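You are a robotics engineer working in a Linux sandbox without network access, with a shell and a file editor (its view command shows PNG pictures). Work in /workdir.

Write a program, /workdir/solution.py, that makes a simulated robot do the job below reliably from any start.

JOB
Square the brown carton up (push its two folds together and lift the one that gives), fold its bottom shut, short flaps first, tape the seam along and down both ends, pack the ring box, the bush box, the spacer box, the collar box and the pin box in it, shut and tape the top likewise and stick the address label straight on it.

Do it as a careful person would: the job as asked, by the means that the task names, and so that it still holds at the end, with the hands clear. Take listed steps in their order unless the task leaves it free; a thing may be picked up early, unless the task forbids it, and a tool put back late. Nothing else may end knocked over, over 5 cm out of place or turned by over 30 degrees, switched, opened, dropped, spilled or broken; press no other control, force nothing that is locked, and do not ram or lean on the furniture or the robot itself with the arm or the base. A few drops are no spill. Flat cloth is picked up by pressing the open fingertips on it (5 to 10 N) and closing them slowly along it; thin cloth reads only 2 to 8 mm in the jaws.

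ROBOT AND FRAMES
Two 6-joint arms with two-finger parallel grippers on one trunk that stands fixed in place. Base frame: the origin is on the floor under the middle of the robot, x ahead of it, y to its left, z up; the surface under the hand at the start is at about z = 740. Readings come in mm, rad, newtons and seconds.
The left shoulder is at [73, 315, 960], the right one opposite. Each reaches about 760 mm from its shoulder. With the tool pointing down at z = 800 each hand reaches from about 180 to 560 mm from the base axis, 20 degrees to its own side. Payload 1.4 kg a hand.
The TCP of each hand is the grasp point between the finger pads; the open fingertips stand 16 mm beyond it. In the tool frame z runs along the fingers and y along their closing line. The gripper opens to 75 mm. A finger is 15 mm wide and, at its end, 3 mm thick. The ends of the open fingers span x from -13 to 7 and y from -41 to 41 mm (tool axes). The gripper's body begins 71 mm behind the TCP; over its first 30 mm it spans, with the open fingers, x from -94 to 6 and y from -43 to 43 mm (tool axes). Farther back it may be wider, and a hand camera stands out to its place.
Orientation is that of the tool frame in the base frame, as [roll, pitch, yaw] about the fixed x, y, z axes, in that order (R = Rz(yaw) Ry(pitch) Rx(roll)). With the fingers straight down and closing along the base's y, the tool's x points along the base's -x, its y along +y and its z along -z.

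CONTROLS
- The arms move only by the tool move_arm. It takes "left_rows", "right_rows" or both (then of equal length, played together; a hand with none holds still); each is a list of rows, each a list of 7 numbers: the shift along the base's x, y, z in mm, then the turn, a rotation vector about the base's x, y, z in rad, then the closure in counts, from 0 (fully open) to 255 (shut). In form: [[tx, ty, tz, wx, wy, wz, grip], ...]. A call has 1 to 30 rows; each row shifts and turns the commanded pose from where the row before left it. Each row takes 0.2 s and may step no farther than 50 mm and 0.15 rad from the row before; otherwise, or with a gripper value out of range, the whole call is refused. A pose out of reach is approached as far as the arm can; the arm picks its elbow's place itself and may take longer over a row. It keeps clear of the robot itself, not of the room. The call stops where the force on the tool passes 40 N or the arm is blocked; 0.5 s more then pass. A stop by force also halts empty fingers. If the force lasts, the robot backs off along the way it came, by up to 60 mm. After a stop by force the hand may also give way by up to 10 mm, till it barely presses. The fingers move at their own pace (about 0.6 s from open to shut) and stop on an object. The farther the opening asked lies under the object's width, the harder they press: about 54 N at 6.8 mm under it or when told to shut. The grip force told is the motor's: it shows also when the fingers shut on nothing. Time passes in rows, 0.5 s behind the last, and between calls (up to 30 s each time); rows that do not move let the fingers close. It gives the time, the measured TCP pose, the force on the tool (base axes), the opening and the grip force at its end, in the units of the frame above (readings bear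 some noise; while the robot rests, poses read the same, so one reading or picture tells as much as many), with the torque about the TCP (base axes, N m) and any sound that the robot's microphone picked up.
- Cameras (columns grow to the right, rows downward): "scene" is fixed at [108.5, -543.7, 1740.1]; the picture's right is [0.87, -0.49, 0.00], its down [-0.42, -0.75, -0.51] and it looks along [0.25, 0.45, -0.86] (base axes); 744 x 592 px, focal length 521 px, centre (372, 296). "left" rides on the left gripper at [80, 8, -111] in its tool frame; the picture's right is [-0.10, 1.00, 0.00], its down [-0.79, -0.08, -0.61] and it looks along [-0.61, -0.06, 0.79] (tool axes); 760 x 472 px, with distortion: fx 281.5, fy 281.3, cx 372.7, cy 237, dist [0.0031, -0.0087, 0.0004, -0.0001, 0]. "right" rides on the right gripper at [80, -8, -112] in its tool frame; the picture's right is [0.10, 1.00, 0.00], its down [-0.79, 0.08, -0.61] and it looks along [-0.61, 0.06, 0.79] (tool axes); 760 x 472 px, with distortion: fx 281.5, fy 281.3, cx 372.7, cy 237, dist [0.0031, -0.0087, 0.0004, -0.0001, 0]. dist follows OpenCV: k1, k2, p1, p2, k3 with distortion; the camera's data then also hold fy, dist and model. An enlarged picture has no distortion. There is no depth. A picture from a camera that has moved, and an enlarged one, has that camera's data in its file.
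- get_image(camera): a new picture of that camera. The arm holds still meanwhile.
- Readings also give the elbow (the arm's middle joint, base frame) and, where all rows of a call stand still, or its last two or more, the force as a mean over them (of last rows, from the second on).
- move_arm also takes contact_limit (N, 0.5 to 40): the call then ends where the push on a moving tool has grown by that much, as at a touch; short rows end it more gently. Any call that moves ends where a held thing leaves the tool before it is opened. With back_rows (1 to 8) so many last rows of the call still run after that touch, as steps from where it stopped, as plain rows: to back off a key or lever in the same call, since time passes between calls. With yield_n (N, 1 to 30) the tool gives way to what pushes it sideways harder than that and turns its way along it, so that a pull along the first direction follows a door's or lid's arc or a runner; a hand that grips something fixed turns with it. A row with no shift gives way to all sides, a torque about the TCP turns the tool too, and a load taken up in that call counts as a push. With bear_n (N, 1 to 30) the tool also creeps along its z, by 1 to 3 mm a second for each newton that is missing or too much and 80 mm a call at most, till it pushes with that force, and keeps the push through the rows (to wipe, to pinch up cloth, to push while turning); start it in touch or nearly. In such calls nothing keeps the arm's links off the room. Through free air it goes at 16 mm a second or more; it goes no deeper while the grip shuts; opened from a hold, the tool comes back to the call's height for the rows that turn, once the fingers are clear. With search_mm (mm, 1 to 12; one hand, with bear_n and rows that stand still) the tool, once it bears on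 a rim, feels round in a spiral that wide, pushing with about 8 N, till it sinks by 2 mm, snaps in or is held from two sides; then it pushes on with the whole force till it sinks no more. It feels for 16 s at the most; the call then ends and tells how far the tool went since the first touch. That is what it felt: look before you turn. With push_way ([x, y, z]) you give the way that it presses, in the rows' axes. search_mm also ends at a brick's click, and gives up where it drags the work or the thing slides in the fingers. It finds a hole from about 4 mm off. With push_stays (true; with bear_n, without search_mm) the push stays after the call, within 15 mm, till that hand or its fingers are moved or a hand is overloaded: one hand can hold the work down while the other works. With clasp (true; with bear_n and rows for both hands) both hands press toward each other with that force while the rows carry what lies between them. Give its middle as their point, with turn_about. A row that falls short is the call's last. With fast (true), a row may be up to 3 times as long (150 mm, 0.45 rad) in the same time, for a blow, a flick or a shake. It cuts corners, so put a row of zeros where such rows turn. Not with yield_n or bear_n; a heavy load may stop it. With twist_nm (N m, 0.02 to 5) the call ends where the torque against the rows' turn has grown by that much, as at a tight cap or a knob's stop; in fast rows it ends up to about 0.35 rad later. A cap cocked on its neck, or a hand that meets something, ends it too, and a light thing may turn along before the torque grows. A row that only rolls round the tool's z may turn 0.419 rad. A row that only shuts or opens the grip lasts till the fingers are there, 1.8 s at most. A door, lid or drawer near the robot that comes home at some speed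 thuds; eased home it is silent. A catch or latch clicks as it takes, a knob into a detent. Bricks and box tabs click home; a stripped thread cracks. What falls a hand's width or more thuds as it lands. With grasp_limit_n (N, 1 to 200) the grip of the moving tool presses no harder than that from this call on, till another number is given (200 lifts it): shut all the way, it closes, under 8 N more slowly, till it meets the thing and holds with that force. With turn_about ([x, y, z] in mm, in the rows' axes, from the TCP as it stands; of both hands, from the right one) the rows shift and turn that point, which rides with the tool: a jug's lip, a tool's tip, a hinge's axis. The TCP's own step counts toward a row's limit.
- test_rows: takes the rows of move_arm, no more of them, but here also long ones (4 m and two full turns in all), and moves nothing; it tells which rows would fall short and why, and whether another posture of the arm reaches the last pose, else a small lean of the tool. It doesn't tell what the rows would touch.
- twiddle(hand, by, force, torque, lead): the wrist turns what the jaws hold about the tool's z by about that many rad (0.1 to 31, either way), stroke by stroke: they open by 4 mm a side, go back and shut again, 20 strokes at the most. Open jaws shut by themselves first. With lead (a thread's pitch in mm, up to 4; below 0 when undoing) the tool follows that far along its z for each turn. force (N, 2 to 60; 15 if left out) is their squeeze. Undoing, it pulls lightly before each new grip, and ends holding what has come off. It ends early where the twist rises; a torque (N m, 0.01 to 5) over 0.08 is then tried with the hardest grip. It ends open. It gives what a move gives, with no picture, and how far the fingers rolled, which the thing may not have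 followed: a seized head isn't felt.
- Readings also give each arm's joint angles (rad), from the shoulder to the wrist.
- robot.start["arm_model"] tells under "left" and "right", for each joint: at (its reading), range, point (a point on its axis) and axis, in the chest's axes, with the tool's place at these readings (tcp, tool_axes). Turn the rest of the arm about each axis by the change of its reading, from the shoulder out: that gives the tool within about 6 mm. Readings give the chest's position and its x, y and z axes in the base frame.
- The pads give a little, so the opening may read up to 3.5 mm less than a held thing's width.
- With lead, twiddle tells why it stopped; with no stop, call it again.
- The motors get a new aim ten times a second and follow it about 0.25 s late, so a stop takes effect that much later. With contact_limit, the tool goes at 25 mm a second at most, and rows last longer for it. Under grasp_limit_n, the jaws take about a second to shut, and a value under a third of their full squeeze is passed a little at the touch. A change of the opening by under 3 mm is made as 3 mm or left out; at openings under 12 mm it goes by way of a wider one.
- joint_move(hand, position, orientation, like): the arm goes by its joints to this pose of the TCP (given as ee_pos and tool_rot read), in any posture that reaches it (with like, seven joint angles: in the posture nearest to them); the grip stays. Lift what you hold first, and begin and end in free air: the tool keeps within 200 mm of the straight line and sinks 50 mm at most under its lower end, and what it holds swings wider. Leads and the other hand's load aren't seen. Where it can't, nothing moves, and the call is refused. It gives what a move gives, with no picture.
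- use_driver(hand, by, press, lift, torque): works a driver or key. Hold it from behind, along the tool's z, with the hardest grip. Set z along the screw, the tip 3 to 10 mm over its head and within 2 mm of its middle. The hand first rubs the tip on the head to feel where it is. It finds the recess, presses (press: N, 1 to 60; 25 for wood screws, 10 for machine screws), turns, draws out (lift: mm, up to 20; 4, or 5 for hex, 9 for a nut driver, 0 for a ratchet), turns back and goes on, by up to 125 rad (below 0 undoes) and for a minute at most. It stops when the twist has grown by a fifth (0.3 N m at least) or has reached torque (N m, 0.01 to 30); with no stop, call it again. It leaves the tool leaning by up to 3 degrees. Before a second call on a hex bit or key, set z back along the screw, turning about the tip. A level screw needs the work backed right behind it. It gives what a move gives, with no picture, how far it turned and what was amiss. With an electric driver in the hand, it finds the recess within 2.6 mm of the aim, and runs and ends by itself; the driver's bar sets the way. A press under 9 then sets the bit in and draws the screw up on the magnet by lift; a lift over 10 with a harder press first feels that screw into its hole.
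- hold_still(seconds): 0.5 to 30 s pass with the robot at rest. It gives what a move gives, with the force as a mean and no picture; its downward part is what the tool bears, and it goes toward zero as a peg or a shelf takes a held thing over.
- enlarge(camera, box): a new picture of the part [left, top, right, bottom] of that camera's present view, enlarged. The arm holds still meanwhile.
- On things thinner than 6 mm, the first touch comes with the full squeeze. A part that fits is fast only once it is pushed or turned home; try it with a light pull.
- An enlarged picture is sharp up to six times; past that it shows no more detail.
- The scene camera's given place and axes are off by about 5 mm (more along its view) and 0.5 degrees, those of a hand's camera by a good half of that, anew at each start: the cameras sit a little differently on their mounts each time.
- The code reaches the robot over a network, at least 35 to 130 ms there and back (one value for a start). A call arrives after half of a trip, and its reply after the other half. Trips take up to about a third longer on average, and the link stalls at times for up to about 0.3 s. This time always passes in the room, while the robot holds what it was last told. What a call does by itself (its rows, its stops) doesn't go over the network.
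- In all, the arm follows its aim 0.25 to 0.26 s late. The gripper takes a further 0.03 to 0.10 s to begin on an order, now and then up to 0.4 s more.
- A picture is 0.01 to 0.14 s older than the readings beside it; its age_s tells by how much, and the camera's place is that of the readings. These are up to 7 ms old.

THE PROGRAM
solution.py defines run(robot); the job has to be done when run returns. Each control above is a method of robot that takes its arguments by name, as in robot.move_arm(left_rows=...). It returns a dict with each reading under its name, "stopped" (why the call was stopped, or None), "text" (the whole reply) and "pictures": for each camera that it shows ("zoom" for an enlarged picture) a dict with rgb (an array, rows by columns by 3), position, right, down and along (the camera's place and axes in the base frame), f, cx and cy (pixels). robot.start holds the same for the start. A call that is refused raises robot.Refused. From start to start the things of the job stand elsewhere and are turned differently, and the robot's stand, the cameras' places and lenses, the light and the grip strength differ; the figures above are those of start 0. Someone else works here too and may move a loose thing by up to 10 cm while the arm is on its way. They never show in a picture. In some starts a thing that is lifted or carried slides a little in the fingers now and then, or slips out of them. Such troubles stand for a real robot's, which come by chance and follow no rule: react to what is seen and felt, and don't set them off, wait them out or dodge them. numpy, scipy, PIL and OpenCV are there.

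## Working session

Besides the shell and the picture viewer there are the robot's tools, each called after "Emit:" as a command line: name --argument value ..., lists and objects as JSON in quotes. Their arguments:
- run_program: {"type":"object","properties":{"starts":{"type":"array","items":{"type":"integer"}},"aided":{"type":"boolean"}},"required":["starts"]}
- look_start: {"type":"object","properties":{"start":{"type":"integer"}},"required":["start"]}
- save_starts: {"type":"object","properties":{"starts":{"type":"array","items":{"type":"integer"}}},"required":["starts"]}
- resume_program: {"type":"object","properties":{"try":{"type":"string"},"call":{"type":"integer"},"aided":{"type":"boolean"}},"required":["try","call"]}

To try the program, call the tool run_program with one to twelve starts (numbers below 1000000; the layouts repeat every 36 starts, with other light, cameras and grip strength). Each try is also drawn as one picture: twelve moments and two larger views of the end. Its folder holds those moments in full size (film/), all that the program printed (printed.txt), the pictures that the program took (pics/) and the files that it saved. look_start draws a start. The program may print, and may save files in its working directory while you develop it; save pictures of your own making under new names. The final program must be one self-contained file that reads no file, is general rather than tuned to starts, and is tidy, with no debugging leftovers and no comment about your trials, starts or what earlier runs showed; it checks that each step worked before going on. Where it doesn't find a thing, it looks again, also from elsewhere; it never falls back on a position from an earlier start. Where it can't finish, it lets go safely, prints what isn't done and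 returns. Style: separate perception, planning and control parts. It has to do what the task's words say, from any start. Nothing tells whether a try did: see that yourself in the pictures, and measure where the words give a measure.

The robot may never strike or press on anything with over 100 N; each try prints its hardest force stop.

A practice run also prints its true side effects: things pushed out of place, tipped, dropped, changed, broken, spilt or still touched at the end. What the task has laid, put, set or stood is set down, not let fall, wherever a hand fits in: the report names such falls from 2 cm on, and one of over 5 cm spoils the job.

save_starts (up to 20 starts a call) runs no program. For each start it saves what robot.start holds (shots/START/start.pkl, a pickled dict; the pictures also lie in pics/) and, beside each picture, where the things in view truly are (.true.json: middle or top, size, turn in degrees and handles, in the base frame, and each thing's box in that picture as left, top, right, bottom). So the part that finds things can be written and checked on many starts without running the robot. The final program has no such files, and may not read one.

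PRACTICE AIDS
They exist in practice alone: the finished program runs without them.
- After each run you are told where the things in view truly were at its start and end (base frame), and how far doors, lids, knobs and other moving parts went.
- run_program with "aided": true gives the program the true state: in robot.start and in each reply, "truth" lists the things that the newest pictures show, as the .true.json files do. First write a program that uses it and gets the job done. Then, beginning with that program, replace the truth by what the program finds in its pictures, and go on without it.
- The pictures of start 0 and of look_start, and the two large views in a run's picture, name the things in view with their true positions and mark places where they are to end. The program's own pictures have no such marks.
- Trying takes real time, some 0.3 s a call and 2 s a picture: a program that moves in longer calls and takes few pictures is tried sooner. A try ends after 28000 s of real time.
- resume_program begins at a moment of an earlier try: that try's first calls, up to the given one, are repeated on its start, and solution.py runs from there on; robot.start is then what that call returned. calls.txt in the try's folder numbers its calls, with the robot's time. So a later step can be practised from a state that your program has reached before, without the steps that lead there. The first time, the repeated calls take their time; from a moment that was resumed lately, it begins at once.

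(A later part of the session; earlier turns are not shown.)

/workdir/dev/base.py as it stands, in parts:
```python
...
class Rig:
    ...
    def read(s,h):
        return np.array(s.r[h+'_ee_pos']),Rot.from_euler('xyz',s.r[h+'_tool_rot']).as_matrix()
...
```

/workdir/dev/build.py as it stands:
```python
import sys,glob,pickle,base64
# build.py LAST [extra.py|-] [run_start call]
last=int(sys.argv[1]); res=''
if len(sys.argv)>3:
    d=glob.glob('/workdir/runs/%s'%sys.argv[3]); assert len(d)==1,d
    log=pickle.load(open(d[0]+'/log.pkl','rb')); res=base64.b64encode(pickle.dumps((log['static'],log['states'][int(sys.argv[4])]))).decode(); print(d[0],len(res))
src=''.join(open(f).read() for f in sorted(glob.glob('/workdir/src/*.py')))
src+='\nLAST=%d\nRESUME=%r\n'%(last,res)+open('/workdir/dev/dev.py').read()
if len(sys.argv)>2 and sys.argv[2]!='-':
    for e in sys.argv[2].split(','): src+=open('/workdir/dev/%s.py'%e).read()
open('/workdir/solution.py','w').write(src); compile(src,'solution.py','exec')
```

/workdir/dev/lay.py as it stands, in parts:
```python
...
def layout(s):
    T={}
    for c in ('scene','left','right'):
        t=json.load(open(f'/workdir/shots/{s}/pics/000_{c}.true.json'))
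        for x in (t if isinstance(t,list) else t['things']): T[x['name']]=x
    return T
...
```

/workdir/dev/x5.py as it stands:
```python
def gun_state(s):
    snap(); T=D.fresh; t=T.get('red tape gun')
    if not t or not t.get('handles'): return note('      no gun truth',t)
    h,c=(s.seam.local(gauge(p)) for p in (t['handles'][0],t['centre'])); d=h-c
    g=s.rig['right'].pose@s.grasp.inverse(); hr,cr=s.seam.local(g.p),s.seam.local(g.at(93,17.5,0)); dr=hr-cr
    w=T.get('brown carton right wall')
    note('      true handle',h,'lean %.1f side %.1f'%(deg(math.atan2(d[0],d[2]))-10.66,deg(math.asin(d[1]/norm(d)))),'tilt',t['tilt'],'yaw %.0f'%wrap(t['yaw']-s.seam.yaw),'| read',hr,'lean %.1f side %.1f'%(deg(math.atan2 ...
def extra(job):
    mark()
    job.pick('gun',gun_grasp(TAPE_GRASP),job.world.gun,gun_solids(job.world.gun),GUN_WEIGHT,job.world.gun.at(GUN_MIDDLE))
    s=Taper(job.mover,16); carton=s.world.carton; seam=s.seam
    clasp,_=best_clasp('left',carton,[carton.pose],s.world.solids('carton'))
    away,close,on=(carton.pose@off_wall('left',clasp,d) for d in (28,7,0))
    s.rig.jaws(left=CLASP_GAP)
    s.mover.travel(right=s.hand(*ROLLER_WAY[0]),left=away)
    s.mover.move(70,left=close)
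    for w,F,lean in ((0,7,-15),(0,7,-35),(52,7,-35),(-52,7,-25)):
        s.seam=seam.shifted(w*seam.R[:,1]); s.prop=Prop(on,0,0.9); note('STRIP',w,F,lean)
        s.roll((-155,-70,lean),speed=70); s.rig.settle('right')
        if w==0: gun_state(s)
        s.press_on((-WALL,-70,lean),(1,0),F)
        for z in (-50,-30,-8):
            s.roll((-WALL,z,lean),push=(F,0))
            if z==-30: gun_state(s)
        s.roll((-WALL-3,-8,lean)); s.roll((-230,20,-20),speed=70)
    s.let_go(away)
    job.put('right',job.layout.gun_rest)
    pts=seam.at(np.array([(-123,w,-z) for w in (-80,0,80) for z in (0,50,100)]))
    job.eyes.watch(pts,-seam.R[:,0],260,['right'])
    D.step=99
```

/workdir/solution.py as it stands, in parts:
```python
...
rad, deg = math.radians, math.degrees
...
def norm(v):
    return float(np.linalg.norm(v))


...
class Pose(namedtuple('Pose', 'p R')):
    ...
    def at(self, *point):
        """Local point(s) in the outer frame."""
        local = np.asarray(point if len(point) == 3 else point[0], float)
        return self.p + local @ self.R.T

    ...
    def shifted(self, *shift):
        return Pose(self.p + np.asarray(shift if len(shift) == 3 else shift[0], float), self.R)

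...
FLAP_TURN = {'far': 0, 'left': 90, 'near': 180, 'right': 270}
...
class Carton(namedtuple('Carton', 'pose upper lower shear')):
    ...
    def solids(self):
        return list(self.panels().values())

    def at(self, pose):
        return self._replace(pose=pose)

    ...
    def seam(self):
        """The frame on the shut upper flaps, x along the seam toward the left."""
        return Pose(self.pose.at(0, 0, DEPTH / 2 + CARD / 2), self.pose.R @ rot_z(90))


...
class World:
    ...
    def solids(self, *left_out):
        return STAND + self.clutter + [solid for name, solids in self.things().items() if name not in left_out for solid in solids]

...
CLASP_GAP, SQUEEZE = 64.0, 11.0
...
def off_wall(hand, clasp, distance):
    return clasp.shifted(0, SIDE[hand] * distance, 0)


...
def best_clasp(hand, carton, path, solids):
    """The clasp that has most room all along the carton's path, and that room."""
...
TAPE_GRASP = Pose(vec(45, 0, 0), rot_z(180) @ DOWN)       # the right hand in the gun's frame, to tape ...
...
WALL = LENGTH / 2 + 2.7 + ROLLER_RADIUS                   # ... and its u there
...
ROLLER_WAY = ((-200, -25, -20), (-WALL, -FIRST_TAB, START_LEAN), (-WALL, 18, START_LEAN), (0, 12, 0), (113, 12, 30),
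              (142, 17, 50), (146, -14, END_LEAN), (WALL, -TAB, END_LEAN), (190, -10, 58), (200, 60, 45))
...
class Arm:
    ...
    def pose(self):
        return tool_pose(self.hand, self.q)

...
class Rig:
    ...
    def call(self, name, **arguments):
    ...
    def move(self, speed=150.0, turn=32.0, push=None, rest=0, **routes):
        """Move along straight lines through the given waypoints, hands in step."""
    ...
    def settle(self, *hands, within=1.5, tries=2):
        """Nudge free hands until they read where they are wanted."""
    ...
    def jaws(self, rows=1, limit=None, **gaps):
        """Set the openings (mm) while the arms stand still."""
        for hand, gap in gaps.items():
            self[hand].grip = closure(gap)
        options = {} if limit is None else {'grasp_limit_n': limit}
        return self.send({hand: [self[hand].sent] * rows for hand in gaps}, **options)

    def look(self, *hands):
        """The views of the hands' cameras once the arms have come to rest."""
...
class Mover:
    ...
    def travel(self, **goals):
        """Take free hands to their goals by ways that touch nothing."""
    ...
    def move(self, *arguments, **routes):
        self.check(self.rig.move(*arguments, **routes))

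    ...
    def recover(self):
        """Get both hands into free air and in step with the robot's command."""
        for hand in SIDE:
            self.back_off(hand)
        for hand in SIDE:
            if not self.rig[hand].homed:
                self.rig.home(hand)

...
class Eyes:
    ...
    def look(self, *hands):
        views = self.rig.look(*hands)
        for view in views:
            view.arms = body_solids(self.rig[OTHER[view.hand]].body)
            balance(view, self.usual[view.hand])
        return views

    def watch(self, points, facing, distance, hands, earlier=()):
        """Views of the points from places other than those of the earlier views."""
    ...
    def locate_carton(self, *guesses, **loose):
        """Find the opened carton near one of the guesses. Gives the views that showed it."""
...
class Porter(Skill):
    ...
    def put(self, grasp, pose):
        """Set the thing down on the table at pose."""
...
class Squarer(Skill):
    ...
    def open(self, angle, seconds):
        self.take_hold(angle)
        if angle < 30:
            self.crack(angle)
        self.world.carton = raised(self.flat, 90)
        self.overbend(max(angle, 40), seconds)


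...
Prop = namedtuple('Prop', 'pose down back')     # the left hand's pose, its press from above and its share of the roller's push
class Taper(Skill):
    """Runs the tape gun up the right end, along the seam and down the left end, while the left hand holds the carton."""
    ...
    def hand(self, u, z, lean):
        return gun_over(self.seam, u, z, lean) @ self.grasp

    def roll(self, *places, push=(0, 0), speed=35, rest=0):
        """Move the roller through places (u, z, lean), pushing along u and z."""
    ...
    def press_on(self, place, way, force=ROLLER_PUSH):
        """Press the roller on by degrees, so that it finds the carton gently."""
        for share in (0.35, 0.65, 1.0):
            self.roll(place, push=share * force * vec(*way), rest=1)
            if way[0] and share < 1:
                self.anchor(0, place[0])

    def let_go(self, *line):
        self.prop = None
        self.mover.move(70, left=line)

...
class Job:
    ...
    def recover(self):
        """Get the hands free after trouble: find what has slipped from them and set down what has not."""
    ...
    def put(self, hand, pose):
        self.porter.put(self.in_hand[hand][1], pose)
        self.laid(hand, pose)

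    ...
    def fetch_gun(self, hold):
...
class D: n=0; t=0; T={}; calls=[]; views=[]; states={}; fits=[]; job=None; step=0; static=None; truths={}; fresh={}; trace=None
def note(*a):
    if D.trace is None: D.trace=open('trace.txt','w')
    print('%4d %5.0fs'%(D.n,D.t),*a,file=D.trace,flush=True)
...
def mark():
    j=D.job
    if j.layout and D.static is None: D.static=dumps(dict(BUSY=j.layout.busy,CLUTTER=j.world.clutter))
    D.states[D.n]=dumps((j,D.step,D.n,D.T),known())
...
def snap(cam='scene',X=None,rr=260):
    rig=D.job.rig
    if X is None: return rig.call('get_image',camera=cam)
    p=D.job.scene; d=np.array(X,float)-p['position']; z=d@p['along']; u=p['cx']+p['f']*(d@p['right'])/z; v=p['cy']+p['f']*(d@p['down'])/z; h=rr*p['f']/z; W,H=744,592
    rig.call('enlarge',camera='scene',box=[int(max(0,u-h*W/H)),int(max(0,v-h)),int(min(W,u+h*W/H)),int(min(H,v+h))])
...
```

Emit:
resume_program --try "083_start1" --call 622 --aided true

```text
start 1: the program ran to its end; ended at 1263 s after 74 calls; force stops 0; side effects: none; picture: runs/087_start1/film.png
truly, at the start (base frame, mm): brown carton middle [441.0, 65.0, 742.0], turned -90.0 degrees; ring box middle [463.0, 315.0, 760.0], turned 2.0 degrees; brown carton inside top [397.0, 65.0, 828.0], turned -90.0 degrees; bush box middle [372.0, 427.0, 757.0], turned 162.0 degrees; spacer box middle [546.0, 300.0, 755.0], turned 70.0 degrees; collar box middle [467.0, 410.0, 756.0], turned 5.0 degrees; pin box middle [531.0, -488.0, 754.0], turned 36.0 degrees; address label middle [664.0, 286.0, 815.0], turned -88.0 degrees; brown carton back bottom flap middle [347.0, -105.0, 752.0], turned to 0.0 degrees (shut 90.0, open 0.0); brown carton front bottom flap middle [347.0, 65.0, 742.0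], turned to 0.0 degrees (shut 90.0, open 0.0); brown carton right bottom flap middle [350.0, -140.0, 745.0], turned to -0.0 degrees (shut 90.0, open 0.0); brown carton left bottom flap middle [352.0, 100.0, 749.0], turned to 0.0 degrees (shut 90.0, open 0.0); brown carton back wall middle [440.0, -105.0, 752.0], turned to 178.0 degrees (shut 90.0, open 0.0); brown carton left wall middle [441.0, 100.0, 749.0], turned to 2.0 degrees (shut 90.0, open 0.0); brown carton back top flap middle [534.0, -106.0, 752.0], turned to 0.0 degrees (shut 90.0, open 0.0); brown carton front top flap middle [535.0, 64.0, 742.0], turned to 0.0 degrees (shut 90.0, open 0.0)
truly, at the end (base frame, mm): brown carton middle [541.0, -44.0, 792.0], turned -59.0 degrees; bush box middle [427.0, -23.0, 804.0], turned 30.0 degrees; collar box middle [438.0, -104.0, 759.0], turned -149.0 degrees; pin box middle [462.0, -88.0, 795.0], turned 31.0 degrees; address label middle [664.0, 286.0, 815.0], turned -88.0 degrees; brown carton left wall middle [403.0, 16.0, 792.0], turned to 90.4 degrees (shut 90.0, open 0.0); brown carton left top flap middle [425.0, -21.0, 842.0], turned to 86.3 degrees (shut 90.0, open 0.0); brown carton right top flap middle [507.0, -155.0, 839.0], turned to 90.5 degrees (shut 90.0, open 0.0); brown carton right wall middle [529.0, -193.0, 792.0], turned to 90.4 degrees (shut 90.0, open 0.0); brown carton back top flap middle [402.0, -126.0, 884.0], turned to 17.0 degrees (shut 90.0, open 0.0); brown carton front top flap middle [515.0, -60.0, 874.0], turned to 44.8 degrees (shut 90.0, open 0.0); brown carton back wall middle [391.0, -132.0, 792.0], turned to 89.6 degrees (shut 90.0, open 0.0); twine spool middle [660.0, -520.0, 785.0], turned -90.0 degrees; red tape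 gun middle [450.0, -531.0, 769.0], turned -88.0 degrees; label feeder middle [690.0, 286.0, 777.0], turned -88.0 degrees; oiled paper roll middle [890.0, -400.0, 865.0], turned -90.0 degrees
truly, parts that move: brown carton back bottom flap turns from 90 (shut) to 0 (open) degrees: 0 at the start, 0 to 0 on the way, 0 at the end; brown carton front bottom flap turns from 90 (shut) to 0 (open) degrees: 0 at the start, 0 to 0 on the way, 0 at the end; brown carton right bottom flap turns from 90 (shut) to 0 (open) degrees: -0 at the start, -0 to 89.7 on the way, 89.7 at the end; brown carton left bottom flap turns from 90 (shut) to 0 (open) degrees: 0 at the start, 0 to 0 on the way, 0 at the end; brown carton back wall turns from 90 (shut) to 0 (open) degrees: 178 at the start, 89.5 to 178 on the way, 89.6 at the end; brown carton left wall turns from 90 (shut) to 0 (open) degrees: 2 at the start, 2 to 90.5 on the way, 90.4 at the end; brown carton back top flap turns from 90 (shut) to 0 (open) degrees: 0 at the start, 0 to 17.1 on the way, 17 at the end; brown carton front top flap turns from 90 (shut) to 0 (open) degrees: 0 at the start, 0 to 45.2 on the way, 44.8 at the end
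```

```bash
cd /workdir && cut -c1-200 runs/087_start1/trace.txt; ls runs/087_start1/pics | tail -2
```

```text
 622     0s > pick right lean 0 gap 50 [ 410.4 -424.6  769. ]/-90  4.0 [ 425.9 -524.5  769. ]
 629  1156s    gap 21.8
 633  1167s STRIP 0 7 -15
 634  1169s    roll (-155, -70, -15)  [-153.2    2.4  -75.9]
 637  1172s       true handle [-247.6    8.5  147.2] lean -14.1 side 21.6 tilt 111 yaw -56 | read [-247.6    0.4  148.2] lean -14.8 side 0.1 | wall [-123.2   -4.7  -52.3]
 638  1174s    roll (-134.7, -70, -15) [2.4 0. ] [-131.     4.4  -79.3]
 639  1175s    roll (-134.7, -70, -15) [4.5 0. ] [-134.6    3.4  -78.5]
 640  1177s    roll (-134.7, -70, -15) [7. 0.] [-134.7    3.2  -78.8]
 641  1178s    roll (-134.7, -50, -15) (7, 0) [-132.8    4.2  -62.6]
 642  1180s    roll (-134.7, -30, -15) (7, 0) [-132.5    4.3  -43.9]
 643  1180s       true handle [-232.3    8.4  169.9] lean -15.1 side 19.9 tilt 109 yaw -52 | read [-232.    -0.2  171.5] lean -16.8 side -1.6 | wall [-127.    -4.7  -52.3]
 644  1182s    roll (-134.7, -8, -15) (7, 0) [-132.4    4.1  -22.4]
 645  1183s    roll (-137.7, -8, -15)  [-133.5    4.1  -15.9]
 646  1185s    roll (-230, 20, -20)  [-227.5    1.2   16.2]
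 646  1185s STRIP 0 7 -35
 647  1188s    roll (-155, -70, -35)  [-154.7    1.1  -73.7]
 650  1191s       true handle [-316.6    7.   100. ] lean -34.8 side 21.1 tilt 108 yaw -34 | read [-318.3    0.5  100.5] lean -35.3 side 0.0 | wall [-123.2   -4.7  -52.3]
 651  1193s    roll (-134.7, -70, -35) [2.4 0. ] [-129.     4.   -76.6]
 652  1194s    roll (-134.7, -70, -35) [4.5 0. ] [-133.5    1.3  -77.9]
 653  1195s    roll (-134.7, -70, -35) [7. 0.] [-135.    1.  -78.]
 654  1197s    roll (-134.7, -50, -35) (7, 0) [-134.1    0.6  -60. ]
 655  1198s    roll (-134.7, -30, -35) (7, 0) [-133.5    1.7  -40.5]
 656  1198s       true handle [-298.8    8.1  129.7] lean -34.6 side 20.4 tilt 106 yaw -33 | read [-299.4    0.4  129.2] lean -36.4 side -0.8 | wall [-130.1   -4.7  -52.3]
 657  1200s    roll (-134.7, -8, -35) (7, 0) [-133.9    0.4  -19.5]
 658  1201s    roll (-137.7, -8, -35)  [-135.4    2.9  -14.6]
 659  1203s    roll (-230, 20, -20)  [-227.5    1.    13.6]
 659  1203s STRIP 52 7 -35
 660  1206s    roll (-155, -70, -35)  [-153.     1.9  -72.9]
 663  1211s    roll (-134.7, -70, -35) [2.4 0. ] [-130.6    2.9  -76.8]
 664  1212s    roll (-134.7, -70, -35) [4.5 0. ] [-133.2    2.2  -76.9]
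 665  1213s    roll (-134.7, -70, -35) [7. 0.] [-135.5    1.9  -78.1]
 666  1215s    roll (-134.7, -50, -35) (7, 0) [-134.1    0.9  -58.7]
 667  1216s    roll (-134.7, -30, -35) (7, 0) [-134.     0.7  -38.6]
 668  1216s       true handle [-300.3    7.6  129.7] lean -35.3 side 20.8 tilt 106 yaw -33 | read [-300.8   -0.3  130.2] lean -36.6 side -0.7 | wall [-128.8  -56.7  -52.3]
 669  1218s    roll (-134.7, -8, -35) (7, 0) [-133.8   -0.7  -13.5]
 670  1219s    roll (-137.7, -8, -35)  [-135.     2.6  -12.8]
 671  1221s    roll (-230, 20, -20)  [-227.6    1.9   14. ]
 671  1221s STRIP -52 7 -25
 672  1224s    roll (-155, -70, -25)  [-153.1    2.9  -74.8]
 675  1229s    roll (-134.7, -70, -25) [2.4 0. ] [-110.5   10.1  -79.7]
 676  1231s    roll (-134.7, -70, -25) [4.5 0. ] [-117.5    6.9  -78.7]
 677  1232s    roll (-134.7, -70, -25) [7. 0.] [-114.4    4.2  -77. ]
 678  1234s    roll (-134.7, -50, -25) (7, 0) [-111.3    9.2  -62.7]
 679  1236s    roll (-134.7, -30, -25) (7, 0) [-101.1    9.8  -31.4]
 680  1236s       true handle [-251.     4.5  153.8] lean -31.3 side 18.7 tilt 107 yaw -32 | read [-249.7   -4.2  153.1] lean -30.8 side -2.7 | wall [-164.4   53.1  -52.3]
 681  1237s    roll (-134.7, -8, -25) (7, 0) [-87.5  16.6 -11.1]
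 682  1238s    roll (-137.7, -8, -25)  [-135.2    6.3  -15. ]
 683  1241s    roll (-230, 20, -20)  [-227.5    2.5   16.1]
 684  1242s > put right lean 0 gap 50 [ 410. -420.  769.]/-90
766_right.json
766_right.png
```

```bash
cd /workdir && cat src/22_fitting.py src/55_eyes.py
```

```text
# =============================================================================
# Perception: colours, and shapes fitted to edges
# =============================================================================

HUES = {'card': (-51, 22, 0.17, 0.62), 'tape': (-60, 20, 0.55, 3), 'yellow': (-80, 20, 0.6, 3),
        'red': (-4, 22, 0.45, 3), 'blue': (142, 28, 0.35, 3), 'green': (-157, 28, 0.35, 3)}     # hue, give, saturations


def ramp(values, low, high):
    return np.clip((values - low) / (high - low), 0, 1)


def raw_tints(view):
    """Red to green, blue to green and brightness of each pixel, as logarithms."""
    red, green, blue = cv2.split(np.log(cv2.GaussianBlur(view.rgb, (0, 0), 0.8).astype(np.float32) + 6))
    return cv2.merge([red - green, blue - green, green])


def table_samples(view):
    """The tints of pixels that may show bare table."""
    pixels = np.mgrid[4:view.rgb.shape[1]:6, 4:view.rgb.shape[0]:6].reshape(2, -1).T
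    places, tints = view.on_level(pixels, TABLE), sample(raw_tints(view), pixels)
    return tints[view.shows(pixels) & (np.abs(places[:, 0] - 450) < 200) & (np.abs(places[:, 1]) < 560)
                 & (np.hypot(tints[:, 0], tints[:, 1] + 0.08) < 0.25)]


def table_tint(views):
    return np.median(np.vstack([table_samples(view) for view in views]), axis=0)


def balance(view, usual):
    """Measure the view's tints from the table's, which is about the usual one."""
    samples, grey = table_samples(view), usual
    for width in (1.5, 1.0, 0.8, 0.8):
        weights = np.exp(-0.5 * (((samples - grey) / (width * vec(0.07, 0.08, 0.2))) ** 2).sum(axis=1))
        grey = (weights @ samples + 10 * usual) / (weights.sum() + 10)
    view.tints = raw_tints(view) - grey.astype(np.float32)
    view.shades = cv2.GaussianBlur(view.rgb.astype(np.float32), (0, 0), 0.6) / np.float32(math.exp(grey[2]))


def likeness(tints, colour):
    """How much tints are of the named colour, from 0 to 1."""
    saturation, light = np.hypot(tints[..., 0], tints[..., 1]), tints[..., 2]
    if colour == 'white':
        return ramp(saturation, 0.22, 0.12) * ramp(light, 0.08, 0.25)
    if colour == 'dark':
        return ramp(saturation, 0.4, 0.25) * ramp(light, -0.25, -0.45)
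    if colour == 'table':
        return ramp(saturation, 0.13, 0.08) * ramp(np.abs(light + 0.08), 0.38, 0.28)
    hue, give, least, most = HUES[colour]
    off = np.abs(wrap(np.degrees(np.arctan2(tints[..., 1], tints[..., 0])) - hue))
    return ramp(off, 1.4 * give, 0.7 * give) * ramp(saturation, 0.7 * least, 1.2 * least) * ramp(saturation, 1.2 * most, 0.85 * most)


def hidden(eye, points, solids):
    """Which of the points the solids hide from the eye."""
    out = np.zeros(points.shape[:-1], bool)
    short = 1 - 2.5 / np.linalg.norm(points - eye, axis=-1)
    for solid in (solid for solid in solids if not isinstance(solid, Relief)):
        half = solid.half if isinstance(solid, Block) else vec(0.85 * solid.radius, 0.85 * solid.radius, solid.half)
        half, start = half - np.minimum(0.6, half / 2), solid.pose.local(eye)
        way = solid.pose.local(points) - start
        way[np.abs(way) < 1e-9] = 1e-9
        a, b = (-half - start) / way, (half - start) / way
        out |= np.maximum(np.minimum(a, b).max(axis=-1), 0) < np.minimum(np.maximum(a, b).min(axis=-1), short)
    return out


def colour_at(views, points, colour, hiders=(), unseen=0.0):
    """The mean likeness to a colour of each point, over the views that show it."""
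    total, weight = np.full(points.shape[:-1], 0.02 * unseen), np.full(points.shape[:-1], 0.02)
    for view in views:
        pixels, sight = view.project(points), view.pose.p - points
        distance = np.linalg.norm(sight, axis=-1)
        good = view.shows(pixels) * ramp(sight[..., 2] / distance, 0.2, 0.8) * np.minimum(400 / distance, 1.3)
        good *= ~hidden(view.pose.p, points, hiders + view.arms) if hiders else 1
        total += good * likeness(sample(view.tints, pixels), colour)
        weight += good
    return total / weight


def level_grid(low, high, z, step):
    x, y = np.mgrid[low[0]:high[0]:step, low[1]:high[1]:step]
    return np.stack([x, y, np.full(x.shape, float(z))], axis=-1)


def patch(low, high, step=4.0):
    return level_grid(low, np.add(high, 0.1), 0, step).reshape(-1, 3)


def frame_around(half_x, half_y):
    """Points in a band round a rectangle."""
    points = patch((-half_x - 13, -half_y - 13), (half_x + 13, half_y + 13))
    return points[(np.abs(points[:, 0]) > half_x + 4) | (np.abs(points[:, 1]) > half_y + 4)]


def best_matches(views, pattern, low, high, yaws, count=5, step=3.0):
    """The places (x, y, yaw) between low and high where the table best shows a pattern.

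    The pattern lists patches: their height, colour, weight and points."""
    border = step * int(max(np.linalg.norm(points, axis=1).max() for *_, points in pattern) / step + 2)
    grid = {z: level_grid(np.subtract(low, border), np.add(high, border), z, step) for z, *_ in pattern}
    maps = {key: colour_at(views, grid[key[0]], key[1]).astype(np.float32) for key in {part[:2] for part in pattern}}
    reach, scores = int(border / step), []
    for yaw in yaws:
        score = 0
        for z, colour, weight, points in pattern:
            stencil = np.zeros((2 * reach + 1,) * 2, np.float32)
            np.add.at(stencil, tuple(np.rint(points @ rot_z(yaw).T / step + reach).astype(int).T[:2]), weight / len(points))
            score = score + cv2.matchTemplate(maps[z, colour], stencil, cv2.TM_CCORR)
        scores.append(score)
    best, turn = np.max(scores, axis=0), np.argmax(scores, axis=0)
    peaks = np.argwhere(best == ndimage.maximum_filter(best, int(40 / step)))
    peaks = sorted(map(tuple, peaks), key=lambda peak: -best[peak])[:count]
    return [(best[peak], vec(low[0] + step * peak[0], low[1] + step * peak[1], yaws[turn[peak]])) for peak in peaks]


def edge_points(solid, step):
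    """Points on a solid's edges in its own frame, each with its edge's way, its two faces and its least width."""
    if isinstance(solid, Drum):
        out = ring((0, 0, 0), 1.0, int(6.3 * solid.radius / step))
        return np.array([np.r_[solid.radius * way + solid.half * UP, np.cross(UP, way), UP, way, 20] for way in out])
    return block_edge_points(tuple(solid.half), step)


@lru_cache(None)
def block_edge_points(half, step):
    rows, ways = [], np.eye(3)
    for axis, first, second in product(range(3), (1, -1), (1, -1)):
        a, b = ways[(axis + 1) % 3] * first, ways[(axis + 2) % 3] * second
        if half[axis] > 5:
            width = 2 * min(half[(axis + 1) % 3], half[(axis + 2) % 3])
            rows += [np.r_[(a + b) * half + t * ways[axis], ways[axis], a, b, width]
                     for t in np.linspace(4 - half[axis], half[axis] - 4, int(2 * half[axis] / step) + 1)]
    return np.array(rows)


def edges_in(view, solids, samples, hiders):
    """Which of the solids' edge points the view shows, with their pixels and the ways across them."""
    points, ways, facing = [], [], []
    for solid, rows in zip(solids, samples):
        sight = solid.pose.local(view.pose.p) - rows[:, :3]
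        first, second = (sight * rows[:, 6:9]).sum(axis=1) > 0, (sight * rows[:, 9:12]).sum(axis=1) > 0
        facing.append((first != second) | (first & (rows[:, 12] > 15)))
        points.append(solid.pose.at(rows[:, :3]))
        ways.append(rows[:, 3:6] @ solid.pose.R.T)
    points, ways = np.vstack(points), np.vstack(ways)
    pixels = view.project(points)
    index = np.flatnonzero(np.concatenate(facing) & view.shows(pixels))
    index = index[~hidden(view.pose.p, points[index], list(solids) + list(hiders) + view.arms)]
    along = view.project(points[index] + ways[index]) - pixels[index]
    across = along[:, ::-1] * (1, -1) / (np.linalg.norm(along, axis=1, keepdims=True) + 1e-9)
    return index, pixels[index], across


def edge_strengths(view, pixels, across, offsets):
    """How sharply the colour changes across an edge at each of the offsets from it."""
    line = pixels[:, None] + across[:, None] * offsets[:, None]
    along = across[:, None, ::-1] * (1, -1)
    change = sum(sample(view.shades, line + t * along + across[:, None]) - sample(view.shades, line + t * along - across[:, None])
                 for t in (-2, 0, 2))
    return np.linalg.norm(change, axis=-1) / 3 * view.shows(line)


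def edge_support(views, solids, hiders=(), step=8.0, give=1.0):
    """How clearly the views show the solids' edges, from 0 to 1, and at how many points that was tried."""
    samples, found = [edge_points(solid, step) for solid in solids], [np.zeros(0)]
    for view in views:
        _, pixels, across = edges_in(view, solids, samples, hiders)
        found.append(ramp(edge_strengths(view, pixels, across, give * vec(-1, 0, 1)).max(axis=1), 0.04, 0.2))
    found = np.concatenate(found)
    return found.sum() / (len(found) + 3), len(found)


def fit_edges(views, build, start, leeway, hiders=(), reaches=(8, 6, 4, 3, 2, 2), step=8.0):
    """The values near start for which the solids build(values) lie on the views' edges. Reaches are in mm."""
    values, leeway = np.array(start, float), np.asarray(leeway, float)
    samples = [edge_points(solid, step) for solid in build(values)]

    def points_for(trial):
        return np.vstack([solid.pose.at(rows[:, :3]) for solid, rows in zip(build(trial), samples)])

    for reach in reaches:
        solids, points = build(values), points_for(values)
        moved = np.array([points_for(values + nudge) for nudge in 0.1 * np.eye(len(values))])
        rates, misses, weights, widths = [], [], [], []
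        for view in views:
            index, pixels, across = edges_in(view, solids, samples, hiders)
            if len(index) < 4:
                continue
            width = max(2.0, reach * view.f / np.median(view.pose.local(points[index])[:, 2]))
            offsets = np.linspace(-width, width, 2 * int(width * 2) + 1)
            strength = edge_strengths(view, pixels, across, offsets)
            inner = strength[:, 1:-1]
            peaks = (inner >= strength[:, :-2]) & (inner > strength[:, 2:])
            merit = peaks * ramp(inner, 0.04, 0.3) * np.exp(-(offsets[1:-1] / width) ** 2)
            rows, best = np.arange(len(index)), merit.argmax(axis=1)
            a, b, c = (strength[rows, best + k] for k in range(3))
            misses.append(offsets[best + 1] + (offsets[1] - offsets[0]) * np.clip((c - a) / (2 * (2 * b - a - c) + 1e-9), -1, 1))
            rates.append(10 * ((view.project(moved[:, index]) - pixels) * across).sum(axis=-1).T)
            weights.append(merit[rows, best])
            widths.append(np.full(len(index), width))
        if not rates:
            break
        rates, misses, weights, widths = (np.concatenate(part) for part in (rates, misses, weights, widths))
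        change = np.zeros(len(values))
        for _ in range(4):
            trust = 0.1 * weights / (1 + (3 * (misses - rates @ change) / widths) ** 2)
            change = np.linalg.solve(rates.T @ (rates * trust[:, None]) + np.diag(leeway ** -2),
                                     rates.T @ (trust * misses) + (start - values) / leeway ** 2)
        values += change
    return values


# =============================================================================
# Control: looking at things
# =============================================================================

SURVEY = ((35, 7, 84, 76, 86, -18), (30, -14, 129, 9, 114, -64), (21, -10, 103, 49, 81, -11), (10, 5, 135, -35, 75, 100),
          (-7, 18, 82, 74, 122, 98), (2, 11, 72, 75, 91, 2), (2, -2, 100, 80, 90, -2), (4, 23, 70, 78, 58, -77),
          (-8, 33, 59, 71, 83, -58), (-20, 2, 130, -15, 55, -100), (-45, 20, 68, 74, 75, -97), (-46, 6, 100, 70, 45, -64),
          (-29, 11, 76, 73, 85, -14), (-38, 3, 96, 78, 90, -20), (-39, -16, 125, 27, 43, 41))     # postures over the table
SEARCH_SPOTS = [vec(x, y, TABLE + 20) for x in (330, 540) for y in (-480, -250, 0, 250, 480)]


def region_around(point, reach):
    return point[:2] - reach, point[:2] + reach


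class Eyes:
    """Points the hands' cameras at things and keeps the world up to date."""

    def __init__(self, mover):
        self.mover, self.rig, self.world = mover, mover.rig, mover.world
        self.lenses, self.usual = {}, {}        # each hand's camera, and the table's tint in its pictures
        self.sure = False                       # whether the carton is as the world has it

    def survey(self):
        """Look over the whole table, learn the arms' faults from the pictures and find everything."""
        rig, world, views = self.rig, self.world, []
        for left, right in zip(SURVEY, SURVEY[::-1]):
            self.mover.travel(left=tool_pose('left', vec(*left)), right=tool_pose('right', vec(*right)))
            views += rig.look(*SIDE)
        faults, sights = calibrate(views)
        for hand in SIDE:
            rig[hand].correct(faults[hand])
            own = [view for view in views if view.hand == hand]
            self.lenses[hand], self.usual[hand] = Lens(own[0].mount, own[0].f), table_tint(own)
        for i, view in enumerate(views):
            other = views[i ^ 1]
            view.arms = arm_solids(other.hand, other.read + faults[other.hand][:6], other.gap)
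            balance(view, self.usual[view.hand])
        world.carton = self.search('flat carton', find_flat, views)
        world.label = self.search('label', find_label, views)
        world.gun = self.search('tape gun', find_gun, views)
        feeder = feeder_solids(world.label)
        boxes = {name: find_box(views, name, hiders=feeder) for name in BOXES}
        world.boxes = {name: box for name, box in boxes.items() if box}
        known = [solid for solids in world.things().values() for solid in solids]
        world.table = find_table(views, known)
        world.clutter = [find_relief(views, sights, world.table, known)]
        for name in BOXES.keys() - world.boxes.keys():
            world.boxes[name] = self.search(name, lambda views: find_box(views, name, hiders=world.solids()))

    def look(self, *hands):
        views = self.rig.look(*hands)
        for view in views:
            view.arms = body_solids(self.rig[OTHER[view.hand]].body)
            balance(view, self.usual[view.hand])
        return views

    def watch(self, points, facing, distance, hands, earlier=()):
        """Views of the points from places other than those of the earlier views."""
        rig, goals, shunned = self.rig, {}, [view.pose.p for view in earlier]
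        bodies = {hand: rig[hand].body for hand in SIDE}
        for hand in hands:
            solids = self.world.solids() + (body_solids(bodies[OTHER[hand]]) if OTHER[hand] in goals or len(hands) == 1 else [])
            goals[hand] = lookout(bodies[hand], self.lenses[hand], points, facing, solids, distance, shunned)
            bodies[hand] = bodies[hand]._replace(q=solve_arm(hand, goals[hand])[0])
            shunned.append((goals[hand] @ self.lenses[hand].mount).p)
        self.mover.travel(**goals)
        return self.look(*hands)

    def free_hands(self):
        return [hand for hand in SIDE if not self.rig[hand].carried]

    def watch_spot(self, spot, reach=70.0, earlier=()):
        """A view from above of the place round a spot."""
        hands = sorted(self.free_hands(), key=lambda hand: -SIDE[hand] * spot[1])[:1]
        return self.watch(spot + patch((-reach, -reach), (reach, reach), reach / 2), UP, 210 + reach, hands, earlier)

    def search(self, name, find, views=(), near=None):
        """What find makes of the views, or else of more views from all over the table."""
        thing, views = views and find(views), []
        for spot in sorted(SEARCH_SPOTS, key=lambda spot: -spot[1] if near is None else norm(spot - near)):
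            if thing:
                break
            views += self.watch_spot(spot, 110)
            thing = find(views[-3:])
        if not thing:
            raise Trouble('the %s is not to be seen' % name)
        return thing

    def locate(self, name, find, spot, reach, views=()):
        """What find(views, region) makes of the place where a thing was last seen, or else of the whole table."""
        region = region_around(spot, 130)
        thing, views = views and find(views, region), []
        while not thing and len(views) < 3:
            views += self.watch_spot(spot, reach, views)
            thing = find(views, region)
        return thing or self.search(name, lambda views: find(views, BENCH), views, spot)

    def locate_box(self, name, views=()):
        world = self.world
        before, hiders = world.boxes[name].pose, world.solids(name)
        box = self.locate(name, lambda views, region: find_box(views, name, region, hiders), before.p, 70, views)
        world.boxes[name] = box._replace(pose=flat_pose(*box.pose.p[:2], before.yaw + wrap(box.pose.yaw - before.yaw, 180), box.pose.p[2]))

    def locate_gun(self):
        self.world.gun = self.locate('tape gun', find_gun, self.world.gun.at(90, 10, 0), 100)

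    def locate_label(self):
        self.world.label = self.locate('label', find_label, self.world.label.p, 70)

    def locate_carton(self, *guesses, **loose):
        """Find the opened carton near one of the guesses. Gives the views that showed it."""
        world, views = self.world, []
        guesses = guesses or [world.carton]
        points = np.vstack([panel.corners[:4] for name, panel in world.carton.panels().items() for _ in range(1 + 2 * ('upper' in name))])
        middle = world.carton.pose.p
        facing = (points - middle) / np.linalg.norm(points - middle, axis=1, keepdims=True) + 0.7 * UP
        for attempt in range(3):
            views += self.watch(points + 0.06 * (points - middle), facing, 410, self.free_hands(), views)
            carton, fit = find_carton(views, guesses, loose, world.solids('carton'))
            if fit > 0.78 - 0.08 * attempt:
                world.carton, self.sure = carton, True
                self.check_boxes(views)
                return views
            if not attempt:
                guesses = [guess.moved(guess.place + shift) for guess in guesses[::1 + len(guesses) // 4]
                           for shift in product((0, -50, 50), (0, -50, 50), (0, -20, 20))]
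        raise Trouble('the carton is not as expected')

    def locate_lying(self):
        """Find the carton as it lies, anywhere from flat to past square."""
        flat = flat_frame(self.world.carton)
        self.locate_carton(*[raised(flat, angle) for angle in np.arange(FLAT, 120, 8)], shear=10)

    def locate_flaps(self):
        carton = self.world.carton
        others = [carton.bent(near=angle, far=angle) for angle in (50, 90) if carton.upper['near'] > HALF_SHUT]
        return self.locate_carton(carton, *others, shear=3, **dict.fromkeys(FLAP_TURN, 16))

    def tints_at(self, points, facing, views):
        """The tints of points on a face; where the views do not show it, the left hand looks at it."""
        more = []
        while face_tints(views + more, points, facing) is None:
            if len(more) == 3:
                raise Trouble('the carton cannot be seen well')
            more += self.watch(points.reshape(-1, 3), facing, 280, ['left'], more)
        return face_tints(views + more, points, facing)

    def taped(self):
        """Whether tape holds the flaps shut all along the seam and goes on down the end where it was cut."""
        views = self.locate_flaps()
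        return (min(self.world.carton.upper[name] for name in SIDES) > 72
                and all(tape_share(self.tints_at(points, facing, views)) > 0.8 for points, facing in tape_places(self.world.carton)))

    def make_sure(self):
        """Find the carton anew if there has been trouble since it was last seen."""
        if not self.sure:
            self.locate_flaps()

    def check_boxes(self, views):
        """Find anew each box that the views do not show where it was."""
        for name, box in list(self.world.boxes.items()):
            if colour_at(views, box.pose.at(box_ends(box.half)), BOXES[name][0], self.world.solids(name), 1.0).mean() < 0.35:
                self.locate_box(name)
```

```bash
cd /workdir && cat src/70_job.py src/28_world.py; sed -n 1,36p src/24_things.py
```

```text
# =============================================================================
# The job, step by step
# =============================================================================

ATTEMPTS = 4
BOX_WEIGHT = 2.5


class Job:
    """Each step first looks how things stand, so that it can be begun anew after trouble."""

    def __init__(self, robot):
        self.rig, self.world = Rig(robot), World()
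        self.mover = Mover(self.rig, self.world)
        self.eyes, self.porter = Eyes(self.mover), Porter(self.mover)
        self.layout = self.gun_home = None
        self.in_hand = {}       # by hand: the name of the thing, its grasp and where it was taken from

    def steps(self):
        return [('look over the table', self.look_over),
                ('make room', self.make_room),
                ('square the carton up', self.square_up),
                ('fold the bottom shut', self.fold_bottom),
                ('tape the bottom', lambda: self.tape(self.layout.bottom, EMPTY_PROP)),
                ('turn the carton over', self.turn_over),
                *[('pack the ' + name, lambda name=name: self.pack(name)) for name in SLOTS],
                ('fold the top shut', self.fold_top),
                ('tape the top', lambda: self.tape(self.layout.top, FULL_PROP)),
                ('stick the label on', self.stick_label),
                ('put the tape gun back', self.put_gun_back)]

    def attempt(self, name, step):
        """Whether the step could be done."""
        for count in range(ATTEMPTS):
            try:
                if count:
                    self.recover()
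                step()
                return True
            except (Trouble, self.rig.robot.Refused) as trouble:
                print('%s: %s' % (name, trouble))
        return False

    def recover(self):
        """Get the hands free after trouble: find what has slipped from them and set down what has not."""
        self.eyes.sure = False
        self.mover.recover()
        for hand, (name, grasp, source) in list(self.in_hand.items()):
            arm = self.rig[hand]
            if abs(arm.opening - grasp.width) > 7 or not arm.carried:
                self.porter.release(hand, grasp.gap)
                self.laid(hand, flat_pose(*(arm.aim @ grasp.held.inverse()).p[:2], source.yaw, source.p[2]))
                self.eyes.locate_gun() if name == 'gun' else self.eyes.locate_box(name)
            elif name != 'gun':
                self.put(hand, source)

    # ------------------------------------------------------------------------- boxes and gun

    def laid(self, hand, pose):
        """Note that the thing from the hand now lies at pose."""
        name = self.in_hand.pop(hand)[0]
        if name == 'gun':
            self.world.gun = pose
        else:
            self.world.boxes[name] = Block(pose, vec(*BOXES[name][1]) / 2)

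    def put(self, hand, pose):
        self.porter.put(self.in_hand[hand][1], pose)
        self.laid(hand, pose)

    def pick(self, name, grasp, pose, solids, weight, middle):
        try:
            self.porter.pick(grasp, pose, solids, weight, middle)
        finally:
            if self.rig[grasp.hand].carried:
                self.in_hand[grasp.hand] = (name, grasp, pose)
                self.world.remove(name)

    def fetch_box(self, name, plan):
        """Pick up a box as plan(box) says: a grasp and what is to follow. Gives the latter."""
        world = self.world
        for _ in range(4):
            box = world.boxes[name]
            grasp, sequel = plan(box)
            self.porter.hover(grasp, box.pose)
            self.eyes.locate_box(name, self.eyes.look(grasp.hand))
            distance, angle = box.pose.gap(world.boxes[name].pose)
            if distance < 8 and angle < 10:
                box = world.boxes[name]
                self.pick(name, grasp, box.pose, [box], BOX_WEIGHT, box.pose.p)
                return sequel
        raise Trouble('the %s does not stay where it is' % name)

    def fetch_gun(self, hold):
        world, grasp = self.world, gun_grasp(hold)
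        if 'right' in self.in_hand:
            if self.in_hand['right'][1].hold is hold:
                return
            self.put('right', self.layout.gun_rest)
        for _ in range(4):
            gun = world.gun
            if margin('right', [(gun @ hold).backed(height) for height in (0, HOVER)]) < 2:
                if hold is CARRY_GRASP:
                    raise Trouble('the tape gun is out of reach')
                self.move_gun(self.layout.gun_rest)
                continue
            self.porter.hover(grasp, gun)
            self.eyes.locate_gun()
            if gun.gap(world.gun)[0] < 15:
                return self.pick('gun', grasp, world.gun, gun_solids(world.gun), GUN_WEIGHT, world.gun.at(GUN_MIDDLE))
        raise Trouble('the tape gun does not stay where it is')

    def move_gun(self, goal):
        self.fetch_gun(CARRY_GRASP)
        self.put('right', goal)

    def park(self, name):
        def plan(box):
            solids = self.world.solids(name)
            grasp, room = best_grasp(box, solids)
            if room < -8:
                raise Trouble('there is no way to grasp the ' + name)
            return grasp, (grasp.hand, best_parking(box, grasp, self.world.table, solids, self.layout.busy))

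        self.put(*self.fetch_box(name, plan))

    def clear_boxes(self):
        """Park the boxes that lie in the way or could not be packed from where they lie, the freest first."""
        world = self.world
        for _ in range(2 * len(BOXES)):
            names = [name for name in world.boxes if self.layout.misplaced(name, world)]
            if not names:
                break
            self.park(max(names, key=lambda name: best_grasp(world.boxes[name], world.solids(name))[1]))

    # ------------------------------------------------------------------------- the steps

    def look_over(self):
        for hand in SIDE:
            self.rig.home(hand)
        self.eyes.survey()
        self.gun_home, self.layout = self.world.gun, Layout(self.world)

    def make_room(self):
        self.clear_boxes()
        if not self.world.gun or self.world.gun.gap(self.layout.gun_rest)[0] > 30:
            self.move_gun(self.layout.gun_rest)

    def square_up(self):
        world, goal = self.world, flat_pose(*self.layout.squaring)
        if world.carton.shear < -80:
            Squarer(self.mover).hover()
        for _ in range(8):
            self.eyes.locate_lying()
            self.clear_boxes()
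            squarer, short = Squarer(self.mover), -world.carton.shear
            distance, angle = squarer.flat.gap(goal)
            if short < 3.5:
                return
            if short < 80:
                squarer.open(90 - short, min(7.0, 0.4 * short))
            elif distance < 14 and angle < 5:
                squarer.open(FLAT, 7.0)
            else:
                squarer.drag(drag_path(squarer.flat, goal, world.solids('carton')))
        raise Trouble('the carton does not stay square')

    def tumble(self, place):
        """Give the carton a quarter turn forward."""
        before = self.world.carton
        self.clear_boxes()
        self.mover.carry(tumble_path(before, place))
        self.eyes.locate_carton(self.world.carton, before, shear=3)
        if self.world.carton.pose.R[:, 2] @ before.pose.R[:, 2] > 0.7:
            raise Trouble('the carton did not turn')

    def slide(self, place, within=16.0):
        """Bring the carton to a place unless it is there."""
        for _ in range(3):
            if norm((self.world.carton.place - place) * (1, 1, 3)) < within:
                break
            self.clear_boxes()
            self.mover.carry(slide_path(self.world.carton, place))
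            self.eyes.locate_carton()

    def fold_bottom(self):
        world = self.world
        self.eyes.make_sure()
        if world.carton.pose.R[2, 2] < 0.7:
            self.tumble(self.layout.folding)
        for _ in range(5):
            self.slide(self.layout.folding, 35)
            angles, folder = world.carton.upper, Folder(self.mover)
            risen = [hand for hand in SIDE if angles[hand] < 80 and angles['near'] < 20]
            if risen:
                folder.crease_shorts(SIDE)
            elif min(angles['near'], angles['far']) < HALF_SHUT:
                folder.crease_longs()
            else:
                return
            self.eyes.locate_flaps()
        raise Trouble('the flaps do not stay folded')

    def tape(self, place, prop_force):
        world = self.world
        if 'right' in self.in_hand:
            self.put('right', self.layout.gun_rest)
        self.eyes.make_sure()
        self.slide(place)
        self.fetch_gun(TAPE_GRASP)
        Taper(self.mover, prop_force).tape()
        self.put('right', self.layout.gun_rest)
        if not self.eyes.taped():
            raise Trouble('the tape is not whole')
        world.carton = world.carton.bent(**SHUT_FLAPS)

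    def turn_over(self):
        world = self.world
        self.eyes.make_sure()
        if world.carton.upper['near'] > 60:
            if world.carton.pose.R[2, 2] > 0.7:
                self.tumble(self.layout.tipping)
            if world.carton.pose.R[2, 2] > -0.7:
                self.tumble(self.layout.packing)
            world.carton = world.carton.inverted()
        self.slide(self.layout.packing, 30)
        for _ in range(3):
            upright = [hand for hand in SIDE if world.carton.upper[hand] > -48]
            if not upright:
                return
            Folder(self.mover).spread(upright)
            self.eyes.locate_flaps()
        raise Trouble('the short flaps do not stay spread')

    def pack(self, name):
        world = self.world
        self.eyes.make_sure()
        self.mover.stand_aside(OTHER[hand_for(world.boxes[name].pose)])

        def plan(box):
            grasp, way = best_packing(name, box, world.carton, world.solids('carton', name))
            if not grasp:
                raise Trouble('the %s cannot be packed from where it lies' % name)
            return grasp, (grasp, way)

        if not best_packing(name, world.boxes[name], world.carton, world.solids('carton', name))[0]:
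            self.park(name)
        grasp, way = self.fetch_box(name, plan)
        self.porter.pack(grasp, way)
        del self.in_hand[grasp.hand]
        self.eyes.look(grasp.hand)
        self.eyes.locate_flaps()

    def fold_top(self):
        world = self.world
        self.eyes.make_sure()
        for _ in range(3):
            self.slide(self.layout.packing, 35)
            angles, folder = world.carton.upper, Folder(self.mover)
            if min(angles['near'], angles['far']) >= HALF_SHUT:
                return
            folder.shut_over_goods() if max(angles['near'], angles['far']) < 20 else folder.crease_longs()
            self.eyes.locate_flaps()
        raise Trouble('the flaps do not stay folded')

    def stick_label(self):
        self.eyes.make_sure()
        self.mover.stand_aside('right')
        self.eyes.locate_label()
        labeller = Labeller(self.mover)
        labeller.peel()
        labeller.bring()
        self.eyes.look('right', 'left')
        labeller.stick()
        self.eyes.locate_carton()

    def put_gun_back(self):
        world = self.world
        self.eyes.make_sure()
        self.slide(place_clear_of(world, self.gun_home), 10)
        self.mover.stand_aside('left')
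        self.move_gun(self.gun_home)
        self.eyes.locate_gun()
        distance, angle = world.gun.gap(self.gun_home)
        if distance > 20 or angle > 12:
            raise Trouble('the tape gun is not in its place')

    def finish(self):
        """Set down what the hands hold and take them clear."""
        self.recover()
        if 'right' in self.in_hand:
            self.put('right', self.layout.gun_rest)
        self.mover.stand_aside(*SIDE)


def run(robot):
    job = Job(robot)
    steps = job.steps()
    while steps and job.attempt(*steps[0]):
        steps.pop(0)
    job.attempt('take the hands clear', job.finish)
    print('Not done: ' + '; '.join(name for name, _ in steps) if steps else 'All done.')


class World:
    """What is known of the things on the table. A thing in a hand or in the carton is not listed."""

    def __init__(self):
        self.clutter = [block(ORIGIN, (170, -900, 700), (1000, 900, 880)), block(ORIGIN, (630, -700, 700), (1000, 700, 1030))]
        self.table = self.label = self.gun = self.carton = None
        self.boxes = {}

    def things(self):
        things = {name: [box] for name, box in self.boxes.items()}
        for name, thing, shape in (('feeder', self.label, feeder_solids), ('gun', self.gun, gun_solids),
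                                   ('carton', self.carton, Carton.solids)):
            if thing:
                things[name] = shape(thing)
        return things

    def remove(self, name):
        if name == 'gun':
            self.gun = None
        else:
            del self.boxes[name]

    def solids(self, *left_out):
        return STAND + self.clutter + [solid for name, solids in self.things().items() if name not in left_out for solid in solids]

    def fixtures(self):
        """What is never to be moved."""
        return self.solids('gun', 'carton', *BOXES)


# =============================================================================
# Perception: the things on the table
# =============================================================================

BOXES = {'ring box': ('blue', (72, 54, 40)), 'bush box': ('yellow', (70, 48, 34)), 'spacer box': ('green', (66, 46, 30)),
         'collar box': ('white', (64, 50, 32)), 'pin box': ('red', (70, 40, 28))}
BENCH = (vec(190, -660), vec(760, 660))        # where things are looked for


def found(views, pattern, build, yaws, region, hiders=(), least=0.6, turns=(0,)):
    """The place (x, y, yaw) of a thing that shows as a pattern of colours and has the edges of build(place)."""
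    best = (0, None)
    for score, start in best_matches(views, pattern, *region, yaws):
        if score > max(least, best[0] - 1) and clearance(build(start)[0].pose.p[None], hiders) > 4:
            for turn in turns:
                place = fit_edges(views, build, start + (0, 0, turn), (10, 10, 10), hiders)
                support, count = edge_support(views, build(place), hiders)
                best = max(best, ((score + support) * (support > 0.4 and count > 12), place), key=lambda option: option[0])
    return best[1]


def find_flat(views, region=BENCH):
    """The carton as it lies flat."""
    middle = vec(0, -85, 0)
    pattern = [(TABLE + 10, 'card', 1.0, patch((-132, -200), (132, 200), 8)), (TABLE + 10, 'card', -1.0, frame_around(137, 205))]

    def frame(place):
        return flat_pose(*place) @ Pose(-middle, np.eye(3))

    place = found(views, pattern, lambda place: flat_solids(frame(place)), np.arange(-60, 61, 2.0), region)
    return None if place is None else find_carton(views, [raised(frame(place), FLAT)], {'shear': 0.5})[0]


def gun_faces(gun):
```

```bash
cd /workdir && python3 - <<'E'
s=open('dev/x5.py').read()
s=s[:s.index('def extra')].replace("snap(); T=D.fresh","D.job.eyes.look('right'); T=D.fresh")
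s+='''    return deg(math.asin(d[1]/norm(d)))
def extra(job):
    mark(); done=False; job.eyes.locate_carton(shear=3, **dict.fromkeys(FLAP_TURN, 16))
    for k in range(5):
        job.fetch_gun(TAPE_GRASP); job.eyes.look('right'); note('lifted',D.fresh.get('red tape gun',{}).get('tilt'),job.rig['right'].opening)
        s=Taper(job.mover,16); carton=s.world.carton; seam=s.seam
        if job.rig['right'].opening<12: job.recover(); continue
        s.mover.travel(right=s.hand(*ROLLER_WAY[0])); side=gun_state(s)
        if job.rig['right'].opening<12: job.recover(); continue
        if side is not None and abs(side)<3 and not done:
            done=True
            clasp,_=best_clasp('left',carton,[carton.pose],s.world.solids('carton'))
            away,close,on=(carton.pose@off_wall('left',clasp,d) for d in (28,7,0))
            s.rig.jaws(left=CLASP_GAP); s.mover.travel(left=away); s.mover.move(70,left=close)
            for w,F,lean in ((0,7,-15),(0,7,-35),(52,7,-35),(-45,7,-25)):
                s.seam=seam.shifted(w*seam.R[:,1]); s.prop=Prop(on,0,0.9); note('STRIP',w,F,lean)
                s.roll((-155,-70,lean),speed=70); s.rig.settle('right')
                s.press_on((-WALL,-70,lean),(1,0),F)
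                for z in (-50,-30,-8):
                    s.roll((-WALL,z,lean),push=(F,0))
                    if z==-30: gun_state(s)
                s.roll((-WALL-3,-8,lean)); s.roll((-230,20,-20),speed=70)
            s.let_go(away); s.seam=seam
        job.rig.call('hold_still',seconds=10); gun_state(s)
        job.put('right',job.layout.gun_rest)
    pts=seam.at(np.array([(-123,w,-z) for w in (-80,0,80) for z in (0,50,100)]))
    job.eyes.watch(pts,-seam.R[:,0],260,['right'])
    D.step=99
'''
open('dev/x5.py','w').write(s)
E
python3 dev/build.py 14 x5 083_start1 622 && python3 -c "import ast;ast.parse(open('solution.py').read())"; tail -42 solution.py | head -12 | cut -c1-120
```

```text
/workdir/runs/083_start1 105008
    for i in range(0,n,rows):
        ok=_send(s,{h:c[i:i+rows] for h,c in commands.items()},**o); heard+=s.heard; stopped=s.stopped
        if n>1: snap(X=D.job.world.carton.pose.p+50*UP if X is None else X(),rr=rr); state()
        s.heard,s.stopped=heard,stopped
        if not ok: return False
    return True
Rig.send=send
def gun_state(s):
    D.job.eyes.look('right'); T=D.fresh; t=T.get('red tape gun')
    if not t or not t.get('handles'): return note('      no gun truth',t)
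    h,c=(s.seam.local(gauge(p)) for p in (t['handles'][0],t['centre'])); d=h-c
    g=s.rig['right'].pose@s.grasp.inverse(); hr,cr=s.seam.local(g.p),s.seam.local(g.at(93,17.5,0)); dr=hr-cr
```

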